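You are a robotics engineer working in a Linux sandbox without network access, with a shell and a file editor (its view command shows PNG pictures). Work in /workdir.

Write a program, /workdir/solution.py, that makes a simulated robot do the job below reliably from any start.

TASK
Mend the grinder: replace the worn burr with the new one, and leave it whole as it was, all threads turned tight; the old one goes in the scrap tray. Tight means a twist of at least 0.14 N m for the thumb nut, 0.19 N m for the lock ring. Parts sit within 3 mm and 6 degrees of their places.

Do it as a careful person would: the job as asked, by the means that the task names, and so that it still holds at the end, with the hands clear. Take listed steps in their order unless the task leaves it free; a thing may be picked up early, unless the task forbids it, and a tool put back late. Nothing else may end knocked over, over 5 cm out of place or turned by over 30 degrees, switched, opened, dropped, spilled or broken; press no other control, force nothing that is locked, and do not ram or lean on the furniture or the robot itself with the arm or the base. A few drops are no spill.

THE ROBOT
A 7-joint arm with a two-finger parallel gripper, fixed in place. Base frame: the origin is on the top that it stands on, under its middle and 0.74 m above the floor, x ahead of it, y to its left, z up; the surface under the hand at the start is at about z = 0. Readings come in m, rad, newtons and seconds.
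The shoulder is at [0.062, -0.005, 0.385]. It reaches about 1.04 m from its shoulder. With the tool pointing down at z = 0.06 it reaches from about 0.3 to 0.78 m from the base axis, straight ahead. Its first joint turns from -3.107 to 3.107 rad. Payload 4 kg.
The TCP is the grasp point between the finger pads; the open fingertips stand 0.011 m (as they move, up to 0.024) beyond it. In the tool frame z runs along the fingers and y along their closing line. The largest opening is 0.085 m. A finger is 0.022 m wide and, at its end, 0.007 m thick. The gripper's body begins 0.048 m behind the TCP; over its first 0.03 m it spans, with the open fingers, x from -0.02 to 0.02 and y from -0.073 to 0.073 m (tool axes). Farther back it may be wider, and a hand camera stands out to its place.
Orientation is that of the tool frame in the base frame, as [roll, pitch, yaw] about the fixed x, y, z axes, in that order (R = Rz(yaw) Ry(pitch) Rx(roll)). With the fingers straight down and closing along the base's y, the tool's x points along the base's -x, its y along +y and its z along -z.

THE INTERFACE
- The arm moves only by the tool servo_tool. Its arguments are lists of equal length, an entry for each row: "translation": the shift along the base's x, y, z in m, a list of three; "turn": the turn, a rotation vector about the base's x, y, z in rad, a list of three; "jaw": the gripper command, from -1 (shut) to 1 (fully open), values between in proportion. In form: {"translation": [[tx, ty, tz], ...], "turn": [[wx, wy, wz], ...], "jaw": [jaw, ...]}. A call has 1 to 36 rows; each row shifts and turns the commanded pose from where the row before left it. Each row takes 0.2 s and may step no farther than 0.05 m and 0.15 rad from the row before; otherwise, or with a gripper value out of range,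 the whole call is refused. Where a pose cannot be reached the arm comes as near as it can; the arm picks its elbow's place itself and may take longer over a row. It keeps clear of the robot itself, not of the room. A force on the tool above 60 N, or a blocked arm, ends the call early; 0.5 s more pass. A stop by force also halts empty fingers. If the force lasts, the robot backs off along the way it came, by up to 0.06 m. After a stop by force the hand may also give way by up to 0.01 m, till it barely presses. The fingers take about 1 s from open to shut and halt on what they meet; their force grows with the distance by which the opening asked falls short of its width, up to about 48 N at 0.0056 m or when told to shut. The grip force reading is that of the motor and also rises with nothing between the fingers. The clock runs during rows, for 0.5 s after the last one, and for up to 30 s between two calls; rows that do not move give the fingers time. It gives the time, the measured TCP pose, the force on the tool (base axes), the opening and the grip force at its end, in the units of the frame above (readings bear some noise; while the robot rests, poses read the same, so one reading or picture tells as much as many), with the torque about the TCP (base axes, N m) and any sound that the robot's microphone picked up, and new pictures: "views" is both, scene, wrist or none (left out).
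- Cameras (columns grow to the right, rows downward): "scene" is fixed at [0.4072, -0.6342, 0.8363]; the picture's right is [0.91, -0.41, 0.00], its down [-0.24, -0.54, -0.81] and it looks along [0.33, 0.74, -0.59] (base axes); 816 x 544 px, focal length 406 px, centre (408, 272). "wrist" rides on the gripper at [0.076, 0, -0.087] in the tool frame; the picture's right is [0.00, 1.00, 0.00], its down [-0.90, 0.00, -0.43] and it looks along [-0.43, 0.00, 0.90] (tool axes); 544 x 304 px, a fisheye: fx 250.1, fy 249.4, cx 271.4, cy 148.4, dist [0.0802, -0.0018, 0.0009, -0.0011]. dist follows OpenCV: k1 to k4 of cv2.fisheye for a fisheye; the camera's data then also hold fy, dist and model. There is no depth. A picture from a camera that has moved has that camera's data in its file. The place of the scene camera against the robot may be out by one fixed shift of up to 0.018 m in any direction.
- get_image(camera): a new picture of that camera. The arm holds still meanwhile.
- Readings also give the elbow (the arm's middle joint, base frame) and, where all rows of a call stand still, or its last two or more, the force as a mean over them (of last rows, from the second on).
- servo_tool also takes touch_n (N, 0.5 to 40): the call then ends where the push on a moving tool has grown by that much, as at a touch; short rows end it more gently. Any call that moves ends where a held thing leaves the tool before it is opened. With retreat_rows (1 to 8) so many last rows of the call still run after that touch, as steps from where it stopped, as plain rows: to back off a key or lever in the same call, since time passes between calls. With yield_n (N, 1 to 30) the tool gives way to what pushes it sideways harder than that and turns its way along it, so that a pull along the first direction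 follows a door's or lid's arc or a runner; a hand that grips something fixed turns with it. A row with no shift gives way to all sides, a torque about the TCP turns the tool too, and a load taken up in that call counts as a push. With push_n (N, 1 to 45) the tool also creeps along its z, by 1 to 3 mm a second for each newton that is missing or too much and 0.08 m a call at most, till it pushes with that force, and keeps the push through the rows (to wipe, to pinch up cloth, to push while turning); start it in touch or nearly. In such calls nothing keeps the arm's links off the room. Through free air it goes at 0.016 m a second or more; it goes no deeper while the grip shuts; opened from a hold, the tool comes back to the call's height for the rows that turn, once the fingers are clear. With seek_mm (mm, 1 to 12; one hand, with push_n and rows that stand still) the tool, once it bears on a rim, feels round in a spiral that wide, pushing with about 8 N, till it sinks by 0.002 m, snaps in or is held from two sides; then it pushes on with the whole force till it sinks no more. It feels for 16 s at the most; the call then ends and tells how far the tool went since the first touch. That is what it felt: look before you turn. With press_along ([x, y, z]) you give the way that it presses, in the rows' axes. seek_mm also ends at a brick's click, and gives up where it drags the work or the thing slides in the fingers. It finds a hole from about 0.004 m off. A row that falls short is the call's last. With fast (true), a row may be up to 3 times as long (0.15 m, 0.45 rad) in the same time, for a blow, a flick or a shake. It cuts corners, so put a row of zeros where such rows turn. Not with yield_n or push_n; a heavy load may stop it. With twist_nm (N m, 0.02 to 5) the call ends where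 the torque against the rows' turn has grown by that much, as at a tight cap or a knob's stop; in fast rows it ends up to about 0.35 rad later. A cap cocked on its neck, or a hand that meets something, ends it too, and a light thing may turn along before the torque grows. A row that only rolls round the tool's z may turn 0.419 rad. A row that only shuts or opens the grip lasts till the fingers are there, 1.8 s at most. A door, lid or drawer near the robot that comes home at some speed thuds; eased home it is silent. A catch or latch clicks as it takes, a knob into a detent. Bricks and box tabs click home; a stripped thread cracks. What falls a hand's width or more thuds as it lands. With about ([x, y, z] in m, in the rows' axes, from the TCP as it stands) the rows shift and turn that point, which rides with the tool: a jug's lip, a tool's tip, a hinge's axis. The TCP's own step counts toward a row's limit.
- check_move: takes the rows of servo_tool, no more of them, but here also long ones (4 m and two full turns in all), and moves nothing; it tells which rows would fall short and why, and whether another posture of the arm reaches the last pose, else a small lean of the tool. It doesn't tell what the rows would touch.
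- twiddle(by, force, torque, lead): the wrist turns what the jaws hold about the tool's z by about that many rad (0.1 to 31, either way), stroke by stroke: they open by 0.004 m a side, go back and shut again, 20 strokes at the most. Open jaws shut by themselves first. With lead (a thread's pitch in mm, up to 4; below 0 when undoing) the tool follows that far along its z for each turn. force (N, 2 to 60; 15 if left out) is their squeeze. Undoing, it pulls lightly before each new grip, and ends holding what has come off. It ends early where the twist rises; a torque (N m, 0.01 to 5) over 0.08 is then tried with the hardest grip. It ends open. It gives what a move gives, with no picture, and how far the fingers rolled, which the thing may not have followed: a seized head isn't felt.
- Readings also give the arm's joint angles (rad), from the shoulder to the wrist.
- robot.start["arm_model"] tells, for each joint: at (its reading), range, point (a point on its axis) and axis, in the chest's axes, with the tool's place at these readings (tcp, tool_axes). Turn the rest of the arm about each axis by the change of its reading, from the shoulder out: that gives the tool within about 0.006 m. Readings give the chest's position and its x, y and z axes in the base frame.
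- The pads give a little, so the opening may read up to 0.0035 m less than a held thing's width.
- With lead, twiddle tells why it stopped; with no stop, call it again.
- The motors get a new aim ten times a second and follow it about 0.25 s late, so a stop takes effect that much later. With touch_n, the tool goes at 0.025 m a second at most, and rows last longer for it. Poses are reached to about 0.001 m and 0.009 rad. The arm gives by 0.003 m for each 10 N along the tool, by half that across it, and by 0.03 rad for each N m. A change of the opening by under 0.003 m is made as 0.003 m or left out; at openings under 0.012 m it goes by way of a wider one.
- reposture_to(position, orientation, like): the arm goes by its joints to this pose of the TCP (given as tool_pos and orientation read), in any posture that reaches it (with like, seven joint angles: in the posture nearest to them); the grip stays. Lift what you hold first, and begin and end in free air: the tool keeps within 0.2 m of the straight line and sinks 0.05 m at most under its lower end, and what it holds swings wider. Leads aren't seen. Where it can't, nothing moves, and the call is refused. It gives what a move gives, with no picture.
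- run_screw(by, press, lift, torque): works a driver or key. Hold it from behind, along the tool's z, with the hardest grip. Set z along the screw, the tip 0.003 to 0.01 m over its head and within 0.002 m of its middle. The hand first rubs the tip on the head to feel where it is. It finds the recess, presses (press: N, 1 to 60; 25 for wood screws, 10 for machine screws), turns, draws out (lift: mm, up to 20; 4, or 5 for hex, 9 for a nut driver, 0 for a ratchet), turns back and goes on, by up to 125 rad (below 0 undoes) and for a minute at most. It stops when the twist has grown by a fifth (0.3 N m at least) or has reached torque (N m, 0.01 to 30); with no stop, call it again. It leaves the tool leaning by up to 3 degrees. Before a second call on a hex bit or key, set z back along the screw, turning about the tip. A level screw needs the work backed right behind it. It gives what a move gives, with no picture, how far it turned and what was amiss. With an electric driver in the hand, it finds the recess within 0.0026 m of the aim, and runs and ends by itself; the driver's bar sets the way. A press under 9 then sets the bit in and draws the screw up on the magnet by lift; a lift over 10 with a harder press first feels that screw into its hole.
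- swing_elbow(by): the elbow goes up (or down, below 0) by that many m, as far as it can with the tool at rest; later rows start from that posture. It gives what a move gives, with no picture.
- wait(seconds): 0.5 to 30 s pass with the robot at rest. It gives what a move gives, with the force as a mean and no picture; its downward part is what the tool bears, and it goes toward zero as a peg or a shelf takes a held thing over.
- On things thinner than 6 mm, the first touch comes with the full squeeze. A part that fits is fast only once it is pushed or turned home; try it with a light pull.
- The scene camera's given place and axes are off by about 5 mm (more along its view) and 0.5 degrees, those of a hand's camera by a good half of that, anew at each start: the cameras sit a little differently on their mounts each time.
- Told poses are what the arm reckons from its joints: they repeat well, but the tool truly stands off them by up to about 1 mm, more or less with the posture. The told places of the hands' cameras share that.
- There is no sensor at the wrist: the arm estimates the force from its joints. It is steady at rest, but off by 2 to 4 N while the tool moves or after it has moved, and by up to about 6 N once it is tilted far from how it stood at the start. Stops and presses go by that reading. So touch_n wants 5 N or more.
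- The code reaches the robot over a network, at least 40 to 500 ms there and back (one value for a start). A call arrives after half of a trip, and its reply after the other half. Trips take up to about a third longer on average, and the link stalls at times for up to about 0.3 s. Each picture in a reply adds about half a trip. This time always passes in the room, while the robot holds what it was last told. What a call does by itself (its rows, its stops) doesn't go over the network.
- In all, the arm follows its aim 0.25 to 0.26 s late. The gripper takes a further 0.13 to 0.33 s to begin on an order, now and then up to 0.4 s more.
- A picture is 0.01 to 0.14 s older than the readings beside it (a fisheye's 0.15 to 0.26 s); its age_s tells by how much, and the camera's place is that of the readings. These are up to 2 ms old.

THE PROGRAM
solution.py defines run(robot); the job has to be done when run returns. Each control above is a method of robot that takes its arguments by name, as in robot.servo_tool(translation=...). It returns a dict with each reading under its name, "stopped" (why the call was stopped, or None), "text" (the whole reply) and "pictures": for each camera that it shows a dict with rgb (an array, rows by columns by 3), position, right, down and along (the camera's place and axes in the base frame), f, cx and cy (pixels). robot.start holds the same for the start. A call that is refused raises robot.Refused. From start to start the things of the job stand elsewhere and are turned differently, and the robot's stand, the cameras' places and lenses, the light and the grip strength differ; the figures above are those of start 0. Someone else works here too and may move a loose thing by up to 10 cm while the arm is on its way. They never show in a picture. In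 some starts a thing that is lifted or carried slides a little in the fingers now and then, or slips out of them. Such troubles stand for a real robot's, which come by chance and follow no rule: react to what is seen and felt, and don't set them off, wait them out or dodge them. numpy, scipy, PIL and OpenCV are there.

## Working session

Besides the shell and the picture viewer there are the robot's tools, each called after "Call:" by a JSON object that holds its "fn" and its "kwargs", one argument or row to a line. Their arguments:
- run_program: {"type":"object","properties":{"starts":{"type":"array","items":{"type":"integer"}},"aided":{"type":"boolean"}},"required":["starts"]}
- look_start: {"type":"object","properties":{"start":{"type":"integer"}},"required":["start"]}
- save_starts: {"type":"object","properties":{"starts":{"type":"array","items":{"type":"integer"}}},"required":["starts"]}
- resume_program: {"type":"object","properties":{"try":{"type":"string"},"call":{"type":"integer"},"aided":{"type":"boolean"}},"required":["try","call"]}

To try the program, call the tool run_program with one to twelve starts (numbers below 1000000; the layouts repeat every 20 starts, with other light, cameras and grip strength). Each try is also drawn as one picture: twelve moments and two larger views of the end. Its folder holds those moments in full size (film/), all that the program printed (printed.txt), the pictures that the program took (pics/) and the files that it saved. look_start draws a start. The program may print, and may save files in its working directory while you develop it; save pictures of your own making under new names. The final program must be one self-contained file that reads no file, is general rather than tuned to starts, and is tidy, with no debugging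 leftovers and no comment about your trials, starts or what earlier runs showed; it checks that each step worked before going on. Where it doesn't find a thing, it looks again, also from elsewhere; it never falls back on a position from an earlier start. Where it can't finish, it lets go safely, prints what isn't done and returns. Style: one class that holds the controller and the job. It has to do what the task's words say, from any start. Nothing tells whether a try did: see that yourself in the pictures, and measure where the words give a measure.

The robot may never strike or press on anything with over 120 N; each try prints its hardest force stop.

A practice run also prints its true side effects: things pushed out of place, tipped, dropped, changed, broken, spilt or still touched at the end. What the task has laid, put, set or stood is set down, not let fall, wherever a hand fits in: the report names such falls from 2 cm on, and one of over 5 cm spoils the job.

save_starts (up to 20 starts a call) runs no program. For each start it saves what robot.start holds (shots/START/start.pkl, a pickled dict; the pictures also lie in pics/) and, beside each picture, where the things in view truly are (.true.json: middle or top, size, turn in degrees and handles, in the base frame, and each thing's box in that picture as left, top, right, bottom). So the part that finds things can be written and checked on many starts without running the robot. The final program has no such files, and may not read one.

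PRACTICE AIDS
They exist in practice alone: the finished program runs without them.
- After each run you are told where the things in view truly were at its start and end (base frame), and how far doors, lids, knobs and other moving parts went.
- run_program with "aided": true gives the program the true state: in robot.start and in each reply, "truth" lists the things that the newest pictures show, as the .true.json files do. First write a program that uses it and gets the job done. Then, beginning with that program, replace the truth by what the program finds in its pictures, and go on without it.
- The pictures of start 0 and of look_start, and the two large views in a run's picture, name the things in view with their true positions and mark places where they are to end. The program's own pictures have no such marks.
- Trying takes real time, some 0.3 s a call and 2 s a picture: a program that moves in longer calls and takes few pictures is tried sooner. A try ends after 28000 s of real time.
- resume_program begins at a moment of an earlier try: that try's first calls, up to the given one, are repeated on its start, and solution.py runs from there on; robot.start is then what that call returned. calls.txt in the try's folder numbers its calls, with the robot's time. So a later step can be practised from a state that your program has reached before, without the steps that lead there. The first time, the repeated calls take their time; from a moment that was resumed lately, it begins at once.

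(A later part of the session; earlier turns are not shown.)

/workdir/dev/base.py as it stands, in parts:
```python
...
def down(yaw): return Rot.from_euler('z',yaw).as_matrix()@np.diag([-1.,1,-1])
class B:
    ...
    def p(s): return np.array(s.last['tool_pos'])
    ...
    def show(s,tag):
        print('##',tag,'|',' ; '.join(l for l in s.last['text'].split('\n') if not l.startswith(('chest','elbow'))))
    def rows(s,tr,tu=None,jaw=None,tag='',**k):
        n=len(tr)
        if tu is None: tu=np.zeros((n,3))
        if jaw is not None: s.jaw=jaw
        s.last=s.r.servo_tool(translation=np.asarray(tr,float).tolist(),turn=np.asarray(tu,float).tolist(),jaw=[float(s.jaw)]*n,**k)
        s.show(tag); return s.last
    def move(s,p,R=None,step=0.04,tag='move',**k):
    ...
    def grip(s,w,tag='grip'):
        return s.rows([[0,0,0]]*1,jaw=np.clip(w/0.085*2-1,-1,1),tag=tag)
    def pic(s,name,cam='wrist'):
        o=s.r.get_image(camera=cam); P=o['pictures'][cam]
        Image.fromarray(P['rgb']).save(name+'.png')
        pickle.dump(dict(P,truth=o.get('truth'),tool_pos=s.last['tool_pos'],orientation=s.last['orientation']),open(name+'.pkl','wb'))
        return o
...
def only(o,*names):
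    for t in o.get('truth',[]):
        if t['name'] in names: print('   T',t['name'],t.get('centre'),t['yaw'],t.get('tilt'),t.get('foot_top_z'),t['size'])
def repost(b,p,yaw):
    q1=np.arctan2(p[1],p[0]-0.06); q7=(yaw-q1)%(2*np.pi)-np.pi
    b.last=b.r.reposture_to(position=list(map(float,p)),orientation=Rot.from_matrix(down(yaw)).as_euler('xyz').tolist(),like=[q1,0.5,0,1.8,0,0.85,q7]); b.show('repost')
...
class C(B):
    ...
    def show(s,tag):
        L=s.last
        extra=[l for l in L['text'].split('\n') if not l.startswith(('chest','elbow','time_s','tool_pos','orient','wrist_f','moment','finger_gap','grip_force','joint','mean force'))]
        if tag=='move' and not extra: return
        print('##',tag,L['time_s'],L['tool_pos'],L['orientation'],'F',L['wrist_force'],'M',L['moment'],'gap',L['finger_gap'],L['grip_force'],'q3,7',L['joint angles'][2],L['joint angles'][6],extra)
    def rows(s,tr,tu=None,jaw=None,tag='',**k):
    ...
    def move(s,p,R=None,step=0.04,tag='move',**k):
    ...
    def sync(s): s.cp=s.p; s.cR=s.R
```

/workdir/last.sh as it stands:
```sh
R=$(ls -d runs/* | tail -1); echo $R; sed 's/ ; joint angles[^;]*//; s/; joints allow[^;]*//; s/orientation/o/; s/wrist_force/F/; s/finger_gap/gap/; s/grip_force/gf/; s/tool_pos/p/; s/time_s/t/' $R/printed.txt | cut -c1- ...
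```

Call:
{"fn": "resume_program", "kwargs": {
  "try": "006_start0",
  "call": 200,
  "aided": true
}}

```text
start 0: the program ran to its end; ended at 754 s after 70 calls; force stops 0; side effects: burr nut is still touched; picture: runs/007_start0/film.png
truly, at the start (base frame, m): new burr middle [0.38, -0.059, 0.013], turned 11.0 degrees; lock ring middle [0.39, 0.12, 0.153], turned 0.0 degrees; bean hopper middle [0.39, 0.12, 0.192], turned 0.0 degrees; hopper lid middle [0.39, 0.12, 0.23], turned 0.0 degrees; scrap tray top [0.679, 0.204, 0.004], turned -6.0 degrees
truly, at the end (base frame, m): new burr middle [0.39, 0.12, 0.147], turned 8.0 degrees; bean feeder middle [0.39, 0.12, 0.165], turned 3.0 degrees; thumb nut middle [0.39, 0.12, 0.184], turned -67.0 degrees; ring burr middle [0.471, -0.12, 0.014], turned 0.0 degrees; lock ring middle [0.47, -0.02, 0.018], turned -179.0 degrees; bean hopper middle [0.551, -0.06, 0.03], turned 0.0 degrees; hopper lid middle [0.551, 0.051, 0.014], turned 0.0 degrees; worn burr middle [0.679, 0.204, 0.017], turned 0.0 degrees; scrap tray top [0.679, 0.204, 0.004], turned -6.0 degrees; scrap tray middle [0.679, 0.204, 0.013], turned -6.0 degrees
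ed pose now lies on the row's line, as far along as the tool got"]
   T new burr [0.389, 0.118, 0.195] 10.0 6 [0.181, 0.21] [0.03, 0.03, 0.026]
## (0.002, 0.001) 705.2 [0.3915, 0.1201, 0.2095] [3.141, 0.0, 0.0] F [-0.9, -2.6, 4.4] M [-0.1, -0.14, 0.02] gap 0.0208 47.2 q3,7 -0.133 -0.435 []
## seek 710.1 [0.3901, 0.1191, 0.178] [-3.105, -0.003, -0.009] F [-0.5, 0.2, 0.7] M [-0.12, -0.16, 0.08] gap 0.0208 47.6 q3,7 -0.145 -0.401 ['the tool went since the first touch: [-0.0015, -0.001, -0.0316]', 'stopped in row 3: it sank and bears again, or is held from two sides; the commanded pose is now the measured one']
   T new burr [0.39, 0.12, 0.147] 8.0 1 [0.134, 0.161] [0.03, 0.03, 0.026]
## seat 712.0 [0.39, 0.119, 0.178] [-3.105, -0.003, -0.009] F [0.5, 0.9, -0.2] M [-0.13, 0.03, 0.04] gap 0.0208 48.0 q3,7 -0.145 -0.4 ["stopped in row 3: the force on the tool changed by as much as was asked; the commanded pose now lies on the row's line, as far along as the tool got"]
## grip 713.4 [0.39, 0.1191, 0.1779] [-3.105, -0.003, -0.009] F [0.9, 1.1, -0.6] M [-0.11, 0.03, 0.05] gap 0.0348 0.1 q3,7 -0.145 -0.4 []
   T new burr [0.39, 0.12, 0.147] 8.0 0 [0.134, 0.16] [0.03, 0.03, 0.026]
## grip 722.5 [0.3902, -0.2314, 0.0262] [-3.105, -0.004, -0.009] F [0.9, -1.1, 0.8] M [0.03, 0.2, -0.03] gap 0.0204 47.3 q3,7 -0.051 0.602 []
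## feeder 731.5 [0.3908, 0.1197, 0.2026] [-3.105, -0.004, -0.009] F [-0.7, -0.8, 0.2] M [0.18, -0.06, 0.04] gap 0.0204 47.5 q3,7 -0.141 -0.38 ["stopped in row 5: the force on the tool changed by as much as was asked; the commanded pose now lies on the row's line, as far along as the tool got"]
## grip 733.1 [0.3909, 0.1198, 0.2026] [-3.105, -0.004, -0.009] F [-0.7, -0.8, 0.1] M [0.19, -0.06, 0.03] gap 0.0352 0.1 q3,7 -0.141 -0.38 []
   T bean feeder [0.39, 0.12, 0.165] 3.0 0 [0.16, 0.169] [0.02, 0.02, 0.009]
## grip 741.4 [0.3902, -0.1498, 0.0257] [-3.105, -0.004, -0.008] F [-0.3, 0.6, 0.8] M [-0.14, 0.05, 0.05] gap 0.0212 47.3 q3,7 -0.049 0.431 []
## wind 750.4 [0.3896, 0.1198, 0.2199] [-3.109, -0.002, 3.03] F [-0.4, 0.5, -0.2] M [-0.06, -0.26, -0.08] gap 0.0212 48.2 q3,7 -1.464 1.583 []
## nut 753.9 [0.3914, 0.1203, 0.2032] [-3.117, -0.002, 3.03] F [1.8, -0.5, 0.4] M [-0.01, -0.16, 0.0] gap 0.0212 47.4 q3,7 -1.428 1.566 ["stopped in row 4: the force on the tool changed by as much as was asked; the commanded pose now lies on the row's line, as far along as the tool got"]
   T thumb nut [0.39, 0.12, 0.184] -67.0 5 [0.177, 0.192] [0.021, 0.021, 0.012]
```

```bash
cd /workdir; bash last.sh
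```

```text
runs/007_start0
## grip 649.1 [0.38, -0.0593, 0.0444] [-3.14, 0.004, 0.002] F [0.4, 1.2, 0.5] M [-0.1, -0.1, -0.1] gap 0.0208 48.2 q3,7 -0.007 0.105 []
   T new burr [0.39, 0.121, 0.209] 10.0 0 [0.196, 0.223] [0.03, 0.03, 0.026]
## (0, 0) 657.5 [0.3901, 0.1203, 0.2087] [-3.136, 0.0, 0.0] F [-0.9, 0.5, -1.2] M [-0.03, -0.14, 0.07] gap 0.0208 47.5 q3,7 -0.143 -0.436 []
## (0.001, 0) 662.6 [0.3905, 0.1199, 0.2085] [-3.136, 0.0, 0.0] F [-0.3, 0.4, 0.3] M [0.0, -0.09, 0.06] gap 0.0208 47.1 q3,7 -0.143 -0.433 []
## (0.0015, 0) 667.7 [0.3907, 0.1198, 0.2089] [-3.136, 0.0, 0.0] F [0.1, 0.6, 1.0] M [-0.04, -0.14, 0.11] gap 0.0208 48.0 q3,7 -0.141 -0.431 []
## (0.002, 0) 672.9 [0.391, 0.1199, 0.2084] [-3.138, 0.005, 0.0] F [-3.6, 0.4, 1.0] M [-0.16, -0.14, 0.09] gap 0.0208 48.2 q3,7 -0.14 -0.429 []
## (-0.001, 0) 677.0 [0.3892, 0.1196, 0.2228] [-3.138, 0.0, 0.0] F [0.7, 0.8, 0.9] M [-0.11, 0.09, 0.0] gap 0.0208 48.3 q3,7 -0.145 -0.424 ["stopped in row 5: the force on the tool changed by as much as was asked; the commanded pose now lies on the row's line, as far along as the tool got"]
## (-0.0015, 0) 680.7 [0.388, 0.1201, 0.2227] [-3.138, 0.0, 0.0] F [-0.1, 0.4, -0.5] M [-0.06, -0.08, -0.12] gap 0.0208 47.8 q3,7 -0.145 -0.426 ["stopped in row 4: the force on the tool changed by as much as was asked; the commanded pose now lies on the row's line, as far along as the tool got"]
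## (-0.002, 0) 684.5 [0.3882, 0.1199, 0.2228] [-3.138, 0.0, 0.0] F [-1.3, 0.3, 1.1] M [-0.12, -0.32, -0.08] gap 0.0208 48.2 q3,7 -0.145 -0.426 ["stopped in row 4: the force on the tool changed by as much as was asked; the commanded pose now lies on the row's line, as far along as the tool got"]
## (0, 0.001) 688.3 [0.3899, 0.1211, 0.2225] [-3.138, 0.0, 0.0] F [-0.3, -0.1, -0.2] M [0.01, -0.13, -0.07] gap 0.0208 47.6 q3,7 -0.145 -0.428 ["stopped in row 5: the force on the tool changed by as much as was asked; the commanded pose now lies on the row's line, as far along as the tool got"]
## (0, 0.002) 692.1 [0.3902, 0.1219, 0.2223] [-3.138, 0.0, 0.0] F [0.1, 0.0, 0.2] M [0.0, -0.05, -0.09] gap 0.0208 48.1 q3,7 -0.143 -0.429 ["stopped in row 5: the force on the tool changed by as much as was asked; the commanded pose now lies on the row's line, as far along as the tool got"]
## (0, -0.001) 696.0 [0.39, 0.1189, 0.2224] [-3.136, 0.0, 0.0] F [-0.7, 0.9, -0.5] M [-0.19, -0.17, -0.01] gap 0.0208 47.6 q3,7 -0.143 -0.421 ["stopped in row 5: the force on the tool changed by as much as was asked; the commanded pose now lies on the row's line, as far along as the tool got"]
## (0, -0.002) 699.9 [0.3899, 0.1177, 0.2224] [-3.138, 0.0, 0.0] F [-1.2, -0.5, 1.1] M [0.04, -0.24, -0.09] gap 0.0208 47.6 q3,7 -0.143 -0.417 ["stopped in row 5: the force on the tool changed by as much as was asked; the commanded pose now lies on the row's line, as far along as the tool got"]
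   T new burr [0.389, 0.118, 0.195] 10.0 6 [0.181, 0.21] [0.03, 0.03, 0.026]
## (0.002, 0.001) 705.2 [0.3915, 0.1201, 0.2095] [3.141, 0.0, 0.0] F [-0.9, -2.6, 4.4] M [-0.1, -0.14, 0.02] gap 0.0208 47.2 q3,7 -0.133 -0.435 []
## seek 710.1 [0.3901, 0.1191, 0.178] [-3.105, -0.003, -0.009] F [-0.5, 0.2, 0.7] M [-0.12, -0.16, 0.08] gap 0.0208 47.6 q3,7 -0.145 -0.401 ['the tool went since the first touch: [-0.0015, -0.001, -0.0316]', 'stopped in row 3: it sank and bears again, or is held from two sides; the commanded pose is now the measured one']
   T new burr [0.39, 0.12, 0.147] 8.0 1 [0.134, 0.161] [0.03, 0.03, 0.026]
## seat 712.0 [0.39, 0.119, 0.178] [-3.105, -0.003, -0.009] F [0.5, 0.9, -0.2] M [-0.13, 0.03, 0.04] gap 0.0208 48.0 q3,7 -0.145 -0.4 ["stopped in row 3: the force on the tool changed by as much as was asked; the commanded pose now lies on the row's line, as far along as the tool got"]
## grip 713.4 [0.39, 0.1191, 0.1779] [-3.105, -0.003, -0.009] F [0.9, 1.1, -0.6] M [-0.11, 0.03, 0.05] gap 0.0348 0.1 q3,7 -0.145 -0.4 []
   T new burr [0.39, 0.12, 0.147] 8.0 0 [0.134, 0.16] [0.03, 0.03, 0.026]
## grip 722.5 [0.3902, -0.2314, 0.0262] [-3.105, -0.004, -0.009] F [0.9, -1.1, 0.8] M [0.03, 0.2, -0.03] gap 0.0204 47.3 q3,7 -0.051 0.602 []
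## feeder 731.5 [0.3908, 0.1197, 0.2026] [-3.105, -0.004, -0.009] F [-0.7, -0.8, 0.2] M [0.18, -0.06, 0.04] gap 0.0204 47.5 q3,7 -0.141 -0.38 ["stopped in row 5: the force on the tool changed by as much as was asked; the commanded pose now lies on the row's line, as far along as the tool got"]
## grip 733.1 [0.3909, 0.1198, 0.2026] [-3.105, -0.004, -0.009] F [-0.7, -0.8, 0.1] M [0.19, -0.06, 0.03] gap 0.0352 0.1 q3,7 -0.141 -0.38 []
   T bean feeder [0.39, 0.12, 0.165] 3.0 0 [0.16, 0.169] [0.02, 0.02, 0.009]
## grip 741.4 [0.3902, -0.1498, 0.0257] [-3.105, -0.004, -0.008] F [-0.3, 0.6, 0.8] M [-0.14, 0.05, 0.05] gap 0.0212 47.3 q3,7 -0.049 0.431 []
## wind 750.4 [0.3896, 0.1198, 0.2199] [-3.109, -0.002, 3.03] F [-0.4, 0.5, -0.2] M [-0.06, -0.26, -0.08] gap 0.0212 48.2 q3,7 -1.464 1.583 []
## nut 753.9 [0.3914, 0.1203, 0.2032] [-3.117, -0.002, 3.03] F [1.8, -0.5, 0.4] M [-0.01, -0.16, 0.0] gap 0.0212 47.4 q3,7 -1.428 1.566 ["stopped in row 4: the force on the tool changed by as much as was asked; the commanded pose now lies on the row's line, as far along as the tool got"]
   T thumb nut [0.39, 0.12, 0.184] -67.0 5 [0.177, 0.192] [0.021, 0.021, 0.012]
270 754.2 s get_image
```

```bash
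cd /workdir
cat > dev/e7.py <<'E'
def run(robot):
    b=C(robot); b.jaw=-1; g=np.array([0.39,0.12]); N='thumb nut'
    R=down(3.03+np.pi)
    b.move([*g,0.2035],R,tag='level'); only(b.last,N)
    b.grip(0.03); only(b.last,N); b.pic('k0')
    b.rows([[0,0,0]]*4,[[0,0,-0.3]]*4,tag='back'); only(b.last,N)
    b.grip(0); only(b.last,N)
    for k in range(3):
        b.rows([[0,0,0]]*4,[[0,0,-0.25]]*4,tag='turn',push_n=4,twist_nm=0.3); only(b.last,N)
    b.grip(0.03); only(b.last,N)
    z=b.p[2]
    for k in range(14):
        b.sync(); b.rows([[0,0,0]]*8,[[0,0,0.375]]*8,tag='move')
        yaw=np.arctan2(-b.cR[1,0],-b.cR[0,0])
        b.move([*g,z],down(yaw)); b.grip(0,tag='move')
        if k<9:
            b.rows([[0,0,-0.00125*0.375/6.283]]*8,[[0,0,-0.375]]*8,tag='turn',twist_nm=0.3); only(b.last,N)
        else:
            for j in range(12):
                b.rows([[0,0,-0.00125*0.125/6.283]]*2,[[0,0,-0.125]]*2,tag='turn'); only(b.last,N)
                if b.last['moment'][2]>0.3: return
        b.grip(0.03,tag='move'); z-=0.00125*3/6.283
E
cat dev/base.py dev/e7.py > solution.py
```

```text
(no output)
```

Call:
{"fn": "resume_program", "kwargs": {
  "try": "007_start0",
  "call": 270,
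  "aided": true
}}

```text
start 0: the program ran to its end; ended at 982 s after 134 calls; force stops 0; side effects: none; picture: runs/008_start0/film.png
truly, at the start (base frame, m): new burr middle [0.38, -0.059, 0.013], turned 11.0 degrees; lock ring middle [0.39, 0.12, 0.153], turned 0.0 degrees; bean hopper middle [0.39, 0.12, 0.192], turned 0.0 degrees; hopper lid middle [0.39, 0.12, 0.23], turned 0.0 degrees; scrap tray top [0.679, 0.204, 0.004], turned -6.0 degrees
truly, at the end (base frame, m): new burr middle [0.39, 0.12, 0.147], turned 7.0 degrees; bean feeder middle [0.39, 0.12, 0.165], turned 1.0 degrees; thumb nut middle [0.39, 0.12, 0.175], turned -60.0 degrees; ring burr middle [0.471, -0.12, 0.014], turned 0.0 degrees; lock ring middle [0.47, -0.02, 0.018], turned -179.0 degrees; bean hopper middle [0.551, -0.06, 0.03], turned 0.0 degrees; hopper lid middle [0.551, 0.051, 0.014], turned 0.0 degrees; worn burr middle [0.679, 0.204, 0.017], turned 0.0 degrees; scrap tray top [0.679, 0.204, 0.004], turned -6.0 degrees; scrap tray middle [0.679, 0.204, 0.013], turned -6.0 degrees
.667 1.981 []
   T thumb nut [0.39, 0.12, 0.175] 23.0 0 [0.169, 0.181] [0.021, 0.021, 0.012]
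## turn 966.8 [0.3896, 0.1198, 0.1949] [3.14, -0.002, -2.929] F [-0.7, 1.1, 0.3] M [-0.04, -0.03, -0.06] gap 0.0216 47.6 q3,7 -1.63 1.758 []
   T thumb nut [0.39, 0.12, 0.175] 9.0 0 [0.169, 0.181] [0.021, 0.021, 0.012]
## turn 968.1 [0.3896, 0.1198, 0.1947] [3.14, -0.002, 3.1] F [-0.2, 1.2, 0.3] M [-0.2, -0.04, -0.09] gap 0.0216 47.7 q3,7 -1.602 1.517 []
   T thumb nut [0.39, 0.12, 0.175] -5.0 0 [0.169, 0.181] [0.021, 0.021, 0.012]
## turn 969.3 [0.3896, 0.12, 0.1947] [3.14, -0.002, 2.857] F [-0.2, 2.6, 0.7] M [-0.28, -0.19, -0.06] gap 0.0216 47.9 q3,7 -1.576 1.288 []
   T thumb nut [0.39, 0.12, 0.175] -19.0 0 [0.169, 0.181] [0.021, 0.021, 0.012]
## turn 970.6 [0.3897, 0.1201, 0.1946] [3.141, -0.002, 2.606] F [-0.8, -0.4, 0.8] M [-0.03, -0.21, -0.07] gap 0.0216 47.7 q3,7 -1.536 1.061 []
   T thumb nut [0.39, 0.12, 0.175] -33.0 0 [0.169, 0.181] [0.021, 0.021, 0.012]
## turn 971.8 [0.3897, 0.1202, 0.1946] [3.14, -0.003, 2.358] F [-0.2, 0.6, 0.4] M [-0.1, -0.12, 0.0] gap 0.0212 47.9 q3,7 -1.508 0.829 []
   T thumb nut [0.39, 0.12, 0.175] -47.0 0 [0.169, 0.181] [0.021, 0.021, 0.012]
## turn 973.0 [0.3895, 0.1204, 0.1946] [3.14, -0.002, 2.117] F [0.7, 0.2, 0.1] M [0.09, -0.03, 0.14] gap 0.0216 47.3 q3,7 -1.466 0.613 []
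   T thumb nut [0.39, 0.12, 0.175] -55.0 0 [0.169, 0.181] [0.021, 0.021, 0.012]
## turn 974.4 [0.3898, 0.1201, 0.1945] [3.14, -0.004, 1.86] F [0.0, 1.0, 1.8] M [-0.12, -0.09, 0.1] gap 0.022 47.8 q3,7 -1.433 0.377 []
   T thumb nut [0.39, 0.12, 0.175] -58.0 0 [0.169, 0.181] [0.021, 0.021, 0.012]
## turn 975.6 [0.3901, 0.1199, 0.1945] [-3.141, -0.002, 1.611] F [0.8, 0.2, 0.1] M [-0.02, -0.02, 0.1] gap 0.0212 47.7 q3,7 -1.384 0.161 []
   T thumb nut [0.39, 0.12, 0.175] -59.0 0 [0.169, 0.181] [0.021, 0.021, 0.012]
## turn 976.8 [0.3901, 0.1202, 0.1944] [-3.141, -0.002, 1.363] F [0.8, -0.9, -0.7] M [0.02, -0.18, 0.18] gap 0.022 48.2 q3,7 -1.347 -0.065 []
   T thumb nut [0.39, 0.12, 0.175] -59.0 0 [0.169, 0.181] [0.021, 0.021, 0.012]
## turn 978.8 [0.3899, 0.1199, 0.1943] [3.138, -0.002, 1.105] F [0.0, 1.0, -0.3] M [0.0, -0.04, -0.03] gap 0.0216 47.9 q3,7 -1.304 -0.297 []
   T thumb nut [0.39, 0.12, 0.175] -59.0 0 [0.169, 0.181] [0.021, 0.021, 0.012]
## turn 980.1 [0.3897, 0.1197, 0.1944] [3.141, 0.0, 0.862] F [0.2, 0.1, 1.1] M [-0.2, 0.03, 0.24] gap 0.022 47.8 q3,7 -1.25 -0.494 []
   T thumb nut [0.39, 0.12, 0.175] -60.0 0 [0.169, 0.181] [0.021, 0.021, 0.012]
```

```bash
cd /workdir; bash last.sh | sed 's/\[0.021, 0.021, 0.012\]//' | cut -c1-330
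```

```text
runs/008_start0
## level 755.3 [0.3912, 0.12, 0.203] [-3.124, 0.009, 3.026] F [5.1, 0.8, -1.5] M [-0.1, -0.14, -0.02] gap 0.0212 48.0 q3,7 -1.431 1.553 []
   T thumb nut [0.39, 0.12, 0.184] -67.0 5 [0.177, 0.191] 
## grip 757.2 [0.3912, 0.12, 0.2028] [-3.122, 0.009, 3.027] F [0.1, 0.6, -0.6] M [-0.07, -0.01, -0.01] gap 0.0304 0.2 q3,7 -1.429 1.553 []
   T thumb nut [0.39, 0.12, 0.182] -67.0 0 [0.176, 0.188] 
## back 760.2 [0.3886, 0.1192, 0.203] [-3.124, 0.0, 1.831] F [-1.4, 0.1, 0.2] M [0.04, -0.25, -0.11] gap 0.0304 0.1 q3,7 -0.635 1.018 []
   T thumb nut [0.39, 0.12, 0.182] -67.0 0 [0.176, 0.188] 
## grip 761.8 [0.3901, 0.1198, 0.2032] [-3.129, 0.0, 1.833] F [3.0, -0.4, -0.5] M [0.14, -0.11, -0.1] gap 0.0216 47.6 q3,7 -0.635 1.016 []
   T thumb nut [0.39, 0.12, 0.182] -67.0 0 [0.176, 0.188] 
## turn 764.2 [0.3897, 0.1195, 0.2029] [-3.131, -0.005, 0.834] F [1.1, 1.7, 3.4] M [-0.17, 0.02, -0.06] gap 0.0216 47.5 q3,7 -0.358 0.253 []
   T thumb nut [0.39, 0.12, 0.182] -124.0 0 [0.176, 0.188] 
## turn 766.4 [0.3895, 0.1199, 0.2027] [-3.126, -0.007, -0.17] F [0.8, 2.1, 2.2] M [-0.2, -0.24, -0.1] gap 0.0216 48.1 q3,7 -0.07 -0.539 []
   T thumb nut [0.39, 0.12, 0.182] 178.0 0 [0.176, 0.188] 
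## turn 768.7 [0.3895, 0.1203, 0.2025] [-3.124, -0.002, -1.168] F [2.2, 0.7, 5.1] M [0.07, 0.1, -0.11] gap 0.0216 47.4 q3,7 0.225 -1.349 []
   T thumb nut [0.39, 0.12, 0.182] 120.0 0 [0.176, 0.188] 
## grip 770.5 [0.3895, 0.1203, 0.2024] [-3.124, -0.002, -1.166] F [-0.1, 1.0, 0.2] M [-0.03, -0.04, -0.15] gap 0.0304 0.1 q3,7 0.223 -1.347 []
   T thumb nut [0.39, 0.12, 0.182] 120.0 0 [0.176, 0.188] 
## turn 779.2 [0.3895, 0.1205, 0.2004] [-3.14, 0.002, -1.171] F [1.6, 2.8, 0.5] M [-0.03, -0.04, -0.03] gap 0.022 47.8 q3,7 1.059 -0.724 []
   T thumb nut [0.39, 0.12, 0.181] -52.0 0 [0.175, 0.187] 
## turn 790.0 [0.3903, 0.1193, 0.201] [-3.142, -0.002, -1.175] F [-0.3, -4.4, -0.6] M [-0.13, -0.11, -0.1] gap 0.0216 48.2 q3,7 1.068 -0.724 []
   T thumb nut [0.39, 0.12, 0.181] 140.0 0 [0.175, 0.187] 
## turn 800.6 [0.3902, 0.1192, 0.2005] [3.138, -0.003, -1.174] F [-2.8, -3.6, 0.2] M [-0.17, -0.17, -0.12] gap 0.0216 47.5 q3,7 1.07 -0.73 []
   T thumb nut [0.39, 0.12, 0.18] -34.0 0 [0.174, 0.186] 
## turn 811.1 [0.3902, 0.119, 0.1996] [3.142, -0.003, -1.173] F [-3.2, -6.8, 1.1] M [0.08, -0.27, -0.12] gap 0.022 47.6 q3,7 1.072 -0.717 []
   T thumb nut [0.39, 0.12, 0.179] 153.0 0 [0.173, 0.185] 
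## turn 821.9 [0.3908, 0.1176, 0.1989] [3.14, 0.002, -1.18] F [-1.2, -9.7, -0.8] M [-0.09, -0.02, -0.06] gap 0.022 47.7 q3,7 1.072 -0.712 []
   T thumb nut [0.39, 0.12, 0.179] -20.0 0 [0.173, 0.185] 
## turn 832.8 [0.3914, 0.116, 0.1988] [3.138, -0.011, -1.18] F [3.7, -17.8, -0.2] M [-0.17, -0.14, -0.13] gap 0.0212 47.5 q3,7 1.079 -0.719 []
   T thumb nut [0.39, 0.12, 0.178] 172.0 0 [0.172, 0.184] 
## turn 845.3 [0.391, 0.1173, 0.1985] [3.14, -0.009, -1.18] F [4.7, -21.2, 1.5] M [-0.44, -0.13, -0.09] gap 0.0212 48.0 q3,7 1.162 -0.653 []
   T thumb nut [0.39, 0.12, 0.178] -7.0 0 [0.172, 0.184] 
## turn 854.8 [0.3981, 0.1291, 0.1977] [3.128, 0.005, 0.845] F [0.7, 1.7, 0.9] M [-0.13, -0.24, -0.16] gap 0.0212 47.5 q3,7 -0.346 0.183 ['stopped in row 4: the torque grew by the amount asked; the commanded pose is now the measured one']
   T thumb nut [0.39, 0.12, 0.178] 44.0 0 [0.172, 0.184] 
## turn 865.0 [0.3896, 0.1196, 0.1976] [-3.14, -0.002, 0.845] F [-5.0, -3.5, -0.1] M [0.08, -0.11, -0.13] gap 0.022 47.7 q3,7 0.796 1.105 []
   T thumb nut [0.39, 0.12, 0.178] 3.0 0 [0.172, 0.184] 
## turn 873.7 [0.3911, 0.1204, 0.1961] [-3.14, 0.007, -2.686] F [2.5, -2.4, 0.6] M [-0.01, -0.15, -0.09] gap 0.0216 47.5 q3,7 -1.346 2.171 []
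   T thumb nut [0.39, 0.12, 0.178] -11.0 0 [0.172, 0.184] 
## turn 874.9 [0.3912, 0.1202, 0.196] [-3.136, 0.005, -2.939] F [2.9, -0.7, -0.2] M [-0.13, -0.16, -0.11] gap 0.0216 47.2 q3,7 -1.293 1.953 []
   T thumb nut [0.39, 0.12, 0.178] -26.0 0 [0.172, 0.184] 
## turn 876.2 [0.3912, 0.1199, 0.196] [-3.138, 0.003, 3.098] F [2.1, -1.8, -0.7] M [-0.08, -0.2, -0.04] gap 0.0216 48.3 q3,7 -1.251 1.738 []
   T thumb nut [0.39, 0.12, 0.178] -40.0 0 [0.172, 0.184] 
## turn 877.5 [0.3909, 0.1196, 0.1959] [-3.14, 0.007, 2.847] F [1.1, -2.1, 1.1] M [-0.34, -0.09, -0.16] gap 0.0216 47.8 q3,7 -1.197 1.525 []
   T thumb nut [0.39, 0.12, 0.177] -54.0 0 [0.171, 0.184] 
## turn 878.7 [0.3908, 0.1194, 0.1958] [-3.14, 0.005, 2.597] F [1.2, -3.7, 0.9] M [-0.12, -0.09, -0.14] gap 0.0216 47.7 q3,7 -1.138 1.325 []
   T thumb nut [0.39, 0.12, 0.177] -68.0 0 [0.171, 0.183] 
## turn 879.9 [0.3906, 0.1193, 0.1958] [-3.138, 0.009, 2.346] F [1.9, -2.6, -0.9] M [-0.13, -0.11, -0.12] gap 0.0216 47.7 q3,7 -1.073 1.119 []
   T thumb nut [0.39, 0.12, 0.177] -82.0 0 [0.171, 0.183] 
## turn 881.1 [0.3904, 0.1192, 0.1957] [-3.14, 0.005, 2.096] F [2.3, -2.7, 0.2] M [-0.15, 0.05, -0.11] gap 0.0216 47.7 q3,7 -1.03 0.909 []
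   T thumb nut [0.39, 0.12, 0.177] -95.0 0 [0.171, 0.183] 
## turn 882.4 [0.39, 0.1195, 0.1958] [-3.142, 0.003, 1.845] F [2.4, -3.0, -0.1] M [-0.04, 0.1, -0.14] gap 0.0216 47.8 q3,7 -0.963 0.714 []
   T thumb nut [0.39, 0.12, 0.177] -108.0 0 [0.171, 0.183] 
## turn 883.6 [0.3899, 0.1195, 0.1957] [-3.138, 0.007, 1.597] F [-0.1, -4.7, -0.9] M [0.07, 0.01, -0.1] gap 0.0216 48.6 q3,7 -0.894 0.524 []
   T thumb nut [0.39, 0.12, 0.177] -122.0 0 [0.171, 0.183] 
## turn 884.9 [0.3898, 0.1196, 0.1957] [-3.138, 0.007, 1.344] F [0.1, -4.8, 0.5] M [0.06, -0.05, -0.06] gap 0.0216 47.6 q3,7 -0.822 0.332 []
   T thumb nut [0.39, 0.12, 0.177] -136.0 0 [0.171, 0.183] 
## turn 886.0 [0.3896, 0.1197, 0.1957] [-3.14, 0.009, 1.093] F [-1.3, -3.9, 1.0] M [-0.19, -0.17, -0.09] gap 0.0216 47.6 q3,7 -0.75 0.141 []
   T thumb nut [0.39, 0.12, 0.177] -151.0 0 [0.171, 0.183] 
## turn 887.4 [0.3895, 0.1197, 0.1956] [-3.14, 0.007, 0.846] F [-0.9, -2.9, 0.9] M [-0.05, -0.14, -0.07] gap 0.0216 48.1 q3,7 -0.696 -0.056 []
   T thumb nut [0.39, 0.12, 0.177] -164.0 0 [0.171, 0.183] 
## turn 896.2 [0.3892, 0.1195, 0.196] [3.136, -0.005, -2.683] F [-2.6, 1.2, -0.1] M [0.02, 0.07, -0.16] gap 0.0216 47.8 q3,7 -1.606 2.025 []
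   T thumb nut [0.39, 0.12, 0.177] -179.0 0 [0.171, 0.183] 
## turn 897.4 [0.3889, 0.1194, 0.1961] [3.138, -0.006, -2.932] F [-2.0, 2.2, 2.0] M [-0.12, 0.07, -0.12] gap 0.0216 47.3 q3,7 -1.583 1.785 []
   T thumb nut [0.39, 0.12, 0.177] 167.0 0 [0.171, 0.183] 
## turn 898.6 [0.3889, 0.1196, 0.196] [3.136, -0.007, 3.098] F [-3.5, 2.2, 1.2] M [-0.01, -0.08, -0.04] gap 0.0216 48.0 q3,7 -1.543 1.557 []
   T thumb nut [0.39, 0.12, 0.177] 152.0 0 [0.171, 0.183] 
## turn 899.8 [0.3889, 0.1198, 0.196] [3.136, -0.005, 2.848] F [-1.7, 1.4, -0.4] M [-0.06, 0.1, -0.02] gap 0.0216 48.1 q3,7 -1.515 1.323 []
   T thumb nut [0.39, 0.12, 0.177] 138.0 0 [0.171, 0.183] 
## turn 901.1 [0.3892, 0.1206, 0.196] [3.14, -0.005, 2.602] F [-2.1, 3.1, 0.6] M [-0.04, -0.13, -0.07] gap 0.0216 47.7 q3,7 -1.471 1.101 []
   T thumb nut [0.39, 0.12, 0.177] 123.0 0 [0.171, 0.183] 
## turn 902.3 [0.3893, 0.1207, 0.1959] [3.138, -0.009, 2.352] F [-1.9, 3.5, 0.4] M [-0.09, -0.04, -0.08] gap 0.0216 47.6 q3,7 -1.44 0.876 []
   T thumb nut [0.39, 0.12, 0.177] 109.0 0 [0.171, 0.183] 
## turn 903.5 [0.3896, 0.1208, 0.1959] [3.141, -0.007, 2.103] F [-2.7, 3.3, -0.2] M [0.1, -0.25, -0.01] gap 0.0216 48.0 q3,7 -1.391 0.658 []
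   T thumb nut [0.39, 0.12, 0.177] 94.0 0 [0.171, 0.183] 
## turn 904.9 [0.3897, 0.1209, 0.1958] [-3.142, -0.005, 1.85] F [-2.7, 4.1, 0.9] M [-0.01, -0.15, -0.04] gap 0.0216 47.6 q3,7 -1.358 0.424 []
   T thumb nut [0.39, 0.12, 0.177] 79.0 0 [0.171, 0.183] 
## turn 906.1 [0.3898, 0.1207, 0.1957] [-3.141, -0.01, 1.604] F [-3.1, 3.6, 0.1] M [-0.12, -0.36, -0.02] gap 0.0216 47.8 q3,7 -1.307 0.216 []
   T thumb nut [0.39, 0.12, 0.177] 65.0 0 [0.171, 0.183] 
## turn 907.4 [0.39, 0.1207, 0.1956] [-3.142, -0.007, 1.349] F [0.5, 2.2, -1.2] M [0.1, -0.1, -0.03] gap 0.0216 48.0 q3,7 -1.26 -0.009 []
   T thumb nut [0.39, 0.12, 0.177] 50.0 0 [0.171, 0.183] 
## turn 909.0 [0.3902, 0.1206, 0.1956] [3.14, -0.007, 1.098] F [1.7, 2.9, -0.6] M [0.14, 0.05, -0.1] gap 0.0216 47.9 q3,7 -1.199 -0.218 []
   T thumb nut [0.39, 0.12, 0.177] 35.0 0 [0.171, 0.183] 
## turn 910.2 [0.3903, 0.1205, 0.1955] [3.138, -0.009, 0.853] F [0.2, 4.0, -0.2] M [-0.16, -0.26, -0.13] gap 0.0216 48.0 q3,7 -1.154 -0.433 []
   T thumb nut [0.39, 0.12, 0.177] 21.0 0 [0.171, 0.183] 
## turn 919.1 [0.3899, 0.1201, 0.195] [-3.14, 0.002, -2.683] F [-1.1, -0.5, -0.8] M [0.21, -0.24, -0.09] gap 0.022 47.8 q3,7 -1.627 2.0 []
   T thumb nut [0.39, 0.12, 0.176] 7.0 0 [0.17, 0.182] 
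## turn 920.4 [0.3899, 0.1202, 0.1949] [-3.14, 0.002, -2.929] F [-0.9, -0.3, 1.1] M [0.08, -0.07, -0.02] gap 0.022 47.9 q3,7 -1.59 1.775 []
   T thumb nut [0.39, 0.12, 0.176] -7.0 0 [0.17, 0.182] 
## turn 921.5 [0.3899, 0.1202, 0.1949] [-3.14, 0.002, 3.1] F [-0.6, 0.0, 0.1] M [0.04, -0.27, -0.04] gap 0.022 47.7 q3,7 -1.562 1.536 []
   T thumb nut [0.39, 0.12, 0.176] -22.0 0 [0.17, 0.182] 
## turn 922.8 [0.3899, 0.1202, 0.1948] [-3.14, 0.002, 2.852] F [-1.0, 0.9, 1.1] M [-0.08, -0.19, -0.02] gap 0.022 47.3 q3,7 -1.531 1.306 []
   T thumb nut [0.39, 0.12, 0.176] -36.0 0 [0.17, 0.182] 
## turn 924.1 [0.3899, 0.1202, 0.1948] [3.141, 0.0, 2.599] F [1.1, 0.8, 1.6] M [-0.07, -0.07, -0.03] gap 0.022 47.7 q3,7 -1.489 1.08 []
   T thumb nut [0.39, 0.12, 0.176] -51.0 0 [0.17, 0.182] 
## turn 925.3 [0.3899, 0.1202, 0.1948] [3.141, 0.0, 2.349] F [0.1, 0.2, -1.0] M [-0.04, -0.1, -0.03] gap 0.022 47.7 q3,7 -1.459 0.848 []
   T thumb nut [0.39, 0.12, 0.176] -65.0 0 [0.17, 0.182] 
## turn 927.2 [0.3899, 0.1202, 0.1947] [3.14, 0.0, 2.1] F [0.6, 2.7, -3.4] M [-0.2, -0.16, -0.05] gap 0.022 48.1 q3,7 -1.414 0.63 []
   T thumb nut [0.39, 0.12, 0.176] -79.0 0 [0.17, 0.182] 
## turn 928.5 [0.3899, 0.1202, 0.1947] [3.14, 0.0, 1.85] F [-0.1, 0.9, -3.0] M [-0.07, -0.2, -0.02] gap 0.022 48.0 q3,7 -1.379 0.401 []
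   T thumb nut [0.39, 0.12, 0.176] -94.0 0 [0.17, 0.182] 
## turn 929.7 [0.3899, 0.1202, 0.1946] [3.138, -0.002, 1.602] F [1.0, 0.1, -3.0] M [0.06, -0.05, -0.09] gap 0.022 47.9 q3,7 -1.328 0.187 []
   T thumb nut [0.39, 0.12, 0.176] -108.0 0 [0.17, 0.182] 
## turn 930.9 [0.3899, 0.12, 0.1946] [3.138, -0.002, 1.354] F [-0.1, 1.2, -2.7] M [-0.05, -0.12, -0.04] gap 0.022 47.6 q3,7 -1.288 -0.033 []
   T thumb nut [0.39, 0.12, 0.176] -122.0 0 [0.17, 0.182] 
## turn 932.0 [0.3899, 0.1201, 0.1946] [3.138, -0.002, 1.103] F [-0.8, -0.2, -3.7] M [0.16, -0.3, -0.01] gap 0.022 47.9 q3,7 -1.229 -0.243 []
   T thumb nut [0.39, 0.12, 0.176] -136.0 0 [0.17, 0.182] 
## turn 933.3 [0.39, 0.12, 0.1946] [-3.141, 0.0, 0.852] F [-0.2, 0.0, -1.7] M [0.1, -0.11, 0.01] gap 0.022 48.1 q3,7 -1.183 -0.454 []
   T thumb nut [0.39, 0.12, 0.176] -151.0 0 [0.17, 0.182] 
## turn 943.1 [0.3901, 0.12, 0.1957] [-3.142, 0.003, -2.679] F [-0.6, -0.4, 0.3] M [0.09, -0.16, -0.12] gap 0.022 47.7 q3,7 -1.642 1.998 []
   T thumb nut [0.39, 0.12, 0.176] -165.0 0 [0.17, 0.182] 
## turn 944.2 [0.3901, 0.12, 0.1957] [3.141, 0.004, -2.927] F [0.7, -0.6, -1.1] M [0.09, -0.01, -0.05] gap 0.022 47.8 q3,7 -1.614 1.763 []
   T thumb nut [0.39, 0.12, 0.176] -180.0 0 [0.17, 0.182] 
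## turn 945.4 [0.3901, 0.12, 0.1956] [-3.142, 0.004, 3.1] F [-0.1, -1.6, 0.6] M [0.25, -0.17, -0.08] gap 0.022 47.7 q3,7 -1.588 1.522 []
   T thumb nut [0.39, 0.12, 0.176] 166.0 0 [0.17, 0.182] 
## turn 946.7 [0.3901, 0.12, 0.1955] [3.142, 0.004, 2.852] F [0.9, 0.3, -0.2] M [-0.01, 0.08, -0.14] gap 0.022 48.1 q3,7 -1.548 1.297 []
   T thumb nut [0.39, 0.12, 0.176] 151.0 0 [0.17, 0.182] 
## turn 947.9 [0.3901, 0.12, 0.1955] [3.142, 0.003, 2.604] F [0.5, 0.4, 0.4] M [-0.02, -0.07, -0.07] gap 0.022 48.1 q3,7 -1.52 1.065 []
   T thumb nut [0.39, 0.12, 0.176] 137.0 0 [0.17, 0.182] 
## turn 949.1 [0.3901, 0.12, 0.1954] [-3.142, 0.004, 2.354] F [-0.9, 0.9, -0.7] M [-0.22, -0.14, -0.09] gap 0.022 48.2 q3,7 -1.477 0.843 []
   T thumb nut [0.39, 0.12, 0.176] 123.0 0 [0.17, 0.182] 
## turn 950.3 [0.3901, 0.1199, 0.1954] [3.141, 0.002, 2.103] F [1.0, 0.0, -0.5] M [-0.04, 0.09, -0.08] gap 0.022 47.1 q3,7 -1.445 0.613 []
   T thumb nut [0.39, 0.12, 0.176] 109.0 0 [0.17, 0.182] 
## turn 951.8 [0.39, 0.1199, 0.1953] [3.14, 0.002, 1.848] F [0.1, -0.9, -0.9] M [0.13, 0.0, -0.13] gap 0.022 47.7 q3,7 -1.407 0.382 []
   T thumb nut [0.39, 0.12, 0.176] 94.0 0 [0.17, 0.182] 
## turn 953.0 [0.39, 0.1199, 0.1953] [3.138, 0.002, 1.602] F [0.5, -0.6, 0.7] M [0.01, 0.05, -0.04] gap 0.022 47.6 q3,7 -1.358 0.168 []
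   T thumb nut [0.39, 0.12, 0.175] 80.0 0 [0.169, 0.181] 
## turn 954.3 [0.39, 0.1199, 0.1952] [3.138, 0.0, 1.354] F [-0.7, 0.0, -0.4] M [-0.04, -0.18, -0.04] gap 0.022 48.2 q3,7 -1.319 -0.056 []
   T thumb nut [0.39, 0.12, 0.175] 66.0 0 [0.169, 0.181] 
## turn 955.5 [0.39, 0.1199, 0.1952] [3.139, 0.0, 1.101] F [0.1, 0.6, -0.1] M [-0.01, -0.09, -0.08] gap 0.022 47.8 q3,7 -1.262 -0.269 []
   T thumb nut [0.39, 0.12, 0.175] 51.0 0 [0.169, 0.181] 
## turn 956.7 [0.3899, 0.12, 0.1951] [3.136, 0.0, 0.855] F [-0.1, 0.3, -0.8] M [-0.11, -0.09, -0.08] gap 0.022 47.6 q3,7 -1.218 -0.482 []
   T thumb nut [0.39, 0.12, 0.175] 37.0 0 [0.169, 0.181] 
## turn 965.6 [0.3896, 0.1197, 0.195] [3.141, 0.002, -2.683] F [-0.6, 1.0, -1.0] M [0.03, -0.05, -0.09] gap 0.0216 47.5 q3,7 -1.667 1.981 []
   T thumb nut [0.39, 0.12, 0.175] 23.0 0 [0.169, 0.181] 
## turn 966.8 [0.3896, 0.1198, 0.1949] [3.14, -0.002, -2.929] F [-0.7, 1.1, 0.3] M [-0.04, -0.03, -0.06] gap 0.0216 47.6 q3,7 -1.63 1.758 []
   T thumb nut [0.39, 0.12, 0.175] 9.0 0 [0.169, 0.181] 
## turn 968.1 [0.3896, 0.1198, 0.1947] [3.14, -0.002, 3.1] F [-0.2, 1.2, 0.3] M [-0.2, -0.04, -0.09] gap 0.0216 47.7 q3,7 -1.602 1.517 []
   T thumb nut [0.39, 0.12, 0.175] -5.0 0 [0.169, 0.181] 
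## turn 969.3 [0.3896, 0.12, 0.1947] [3.14, -0.002, 2.857] F [-0.2, 2.6, 0.7] M [-0.28, -0.19, -0.06] gap 0.0216 47.9 q3,7 -1.576 1.288 []
   T thumb nut [0.39, 0.12, 0.175] -19.0 0 [0.169, 0.181] 
## turn 970.6 [0.3897, 0.1201, 0.1946] [3.141, -0.002, 2.606] F [-0.8, -0.4, 0.8] M [-0.03, -0.21, -0.07] gap 0.0216 47.7 q3,7 -1.536 1.061 []
   T thumb nut [0.39, 0.12, 0.175] -33.0 0 [0.169, 0.181] 
## turn 971.8 [0.3897, 0.1202, 0.1946] [3.14, -0.003, 2.358] F [-0.2, 0.6, 0.4] M [-0.1, -0.12, 0.0] gap 0.0212 47.9 q3,7 -1.508 0.829 []
   T thumb nut [0.39, 0.12, 0.175] -47.0 0 [0.169, 0.181] 
## turn 973.0 [0.3895, 0.1204, 0.1946] [3.14, -0.002, 2.117] F [0.7, 0.2, 0.1] M [0.09, -0.03, 0.14] gap 0.0216 47.3 q3,7 -1.466 0.613 []
   T thumb nut [0.39, 0.12, 0.175] -55.0 0 [0.169, 0.181] 
## turn 974.4 [0.3898, 0.1201, 0.1945] [3.14, -0.004, 1.86] F [0.0, 1.0, 1.8] M [-0.12, -0.09, 0.1] gap 0.022 47.8 q3,7 -1.433 0.377 []
   T thumb nut [0.39, 0.12, 0.175] -58.0 0 [0.169, 0.181] 
## turn 975.6 [0.3901, 0.1199, 0.1945] [-3.141, -0.002, 1.611] F [0.8, 0.2, 0.1] M [-0.02, -0.02, 0.1] gap 0.0212 47.7 q3,7 -1.384 0.161 []
   T thumb nut [0.39, 0.12, 0.175] -59.0 0 [0.169, 0.181] 
## turn 976.8 [0.3901, 0.1202, 0.1944] [-3.141, -0.002, 1.363] F [0.8, -0.9, -0.7] M [0.02, -0.18, 0.18] gap 0.022 48.2 q3,7 -1.347 -0.065 []
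   T thumb nut [0.39, 0.12, 0.175] -59.0 0 [0.169, 0.181] 
## turn 978.8 [0.3899, 0.1199, 0.1943] [3.138, -0.002, 1.105] F [0.0, 1.0, -0.3] M [0.0, -0.04, -0.03] gap 0.0216 47.9 q3,7 -1.304 -0.297 []
   T thumb nut [0.39, 0.12, 0.175] -59.0 0 [0.169, 0.181] 
## turn 980.1 [0.3897, 0.1197, 0.1944] [3.141, 0.0, 0.862] F [0.2, 0.1, 1.1] M [-0.2, 0.03, 0.24] gap 0.022 47.8 q3,7 -1.25 -0.494 []
   T thumb nut [0.39, 0.12, 0.175] -60.0 0 [0.169, 0.181] 
404 982.3 s servo_tool
```

```bash
cd /workdir
python3 - <<'E'
s=open('/workdir/dev/base.py').read()
s=s.replace("L['joint angles'][6],extra)","L['joint angles'][6],[e.split('; the comm')[0][:110].replace('the force on the tool changed by as much as was asked','TOUCH') for e in extra])").replace(",t.get('foot_top_z'),t['size'])",",t.get('foot_top_z'))")
open('/workdir/dev/base.py','w').write(s)
E
cat > dev/e8.py <<'E'
def run(robot):
    b=C(robot); b.jaw=-0.2; g=np.array([0.39,0.12]); R=down(np.pi)
    b.grip(0.035); b.move([*g,0.27]); repost(b,[*g,0.27],np.pi); b.cp=np.r_[g,0.27]; b.cR=R
    def fetch(n,z,w):
        b.move([*b.cp[:2],0.27],R); b.move([*n,0.27],R,jaw=1); b.move([*n,z+0.03]); b.move([*n,z]); b.grip(w); b.move([*n,0.27]); b.move([*g,0.27])
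    N='ring burr'
    fetch([0.4707,-0.1202],0.0395,0)
    for off,a in [((0,0),0),((0.001,0),0),((-0.001,0),0),((0,0.001),0),((0,-0.001),0),((0,0),0.03),((0,0),-0.03),((0,0),0.06),((0,0),0)]:
        b.move([*(g+off),0.192],down(np.pi+a)); b.move([*(g+off),0.168],step=0.002,touch_n=6,tag=str((off,a))); only(b.last,N)
        z=b.cp[2]; b.move([*(g+off),0.192],step=0.01)
    b.move([*g,0.168],step=0.002,touch_n=6); b.grip(0.06); only(b.last,N)
    N='lock ring'
    fetch([0.4697,-0.02],0.0382,0); b.pic('m0')
    for off in [(0,0),(0.0015,0),(0,-0.0015),(0,0)]:
        b.move([*(g+off),0.192],down(np.pi+1.5)); b.move([*(g+off),0.168],step=0.002,touch_n=6,tag=str(off)); only(b.last,N)
    b.grip(0.068); only(b.last,N)
    for k in range(3):
        b.last=robot.twiddle(by=15,force=20,lead=2,torque=0.35); b.show('twiddle'); print(b.last['stopped']); only(b.last,N)
        if b.last['stopped']: break
    b.sync(); b.move([*g,b.p[2]],down(np.pi+0.5)); b.grip(0)
    for j in range(8):
        b.rows([[0,0,0]],[[0,0,-0.03]],tag='turn'); only(b.last,N)
    for tw in (0.4,0.6,0.9,1.3):
        b.grip(0.068,tag='move'); b.grip(0,tag='move'); b.rows([[0,0,0]]*12,[[0,0,-0.04]]*12,tag='tw%s'%tw,twist_nm=tw); only(b.last,N)
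    b.grip(0.08); b.sync()
    N='bean hopper'
    fetch([0.5503,-0.06],0.0565,0.055); b.pic('m1')
    for off in [(0.001,0),(0.002,0),(0.003,0),(0,-0.002),(0,0)]:
        b.move([*(g+off),0.232]); b.move([*(g+off),0.213],step=0.002,touch_n=6,tag=str(off)); only(b.last,N)
    b.grip(0.08)
    N='hopper lid'
    fetch([0.5503,0.0505],0.0392,0); b.pic('m2')
    for off in [(0.001,0),(0.002,0),(0,-0.002),(0,0)]:
        b.move([*(g+off),0.267]); b.move([*(g+off),0.25],step=0.002,touch_n=6,tag=str(off)); only(b.last,N)
    b.grip(0.05); b.move([*g,0.32]); b.pic('m3')
    print('.\n'*1500)
E
cat dev/base.py dev/e8.py > solution.py; sed -i "s/    print('.\\\\n'\*1500)//" solution.py; tail -3 solution.py
```

```text
        b.move([*(g+off),0.267]); b.move([*(g+off),0.25],step=0.002,touch_n=6,tag=str(off)); only(b.last,N)
    b.grip(0.05); b.move([*g,0.32]); b.pic('m3')
```

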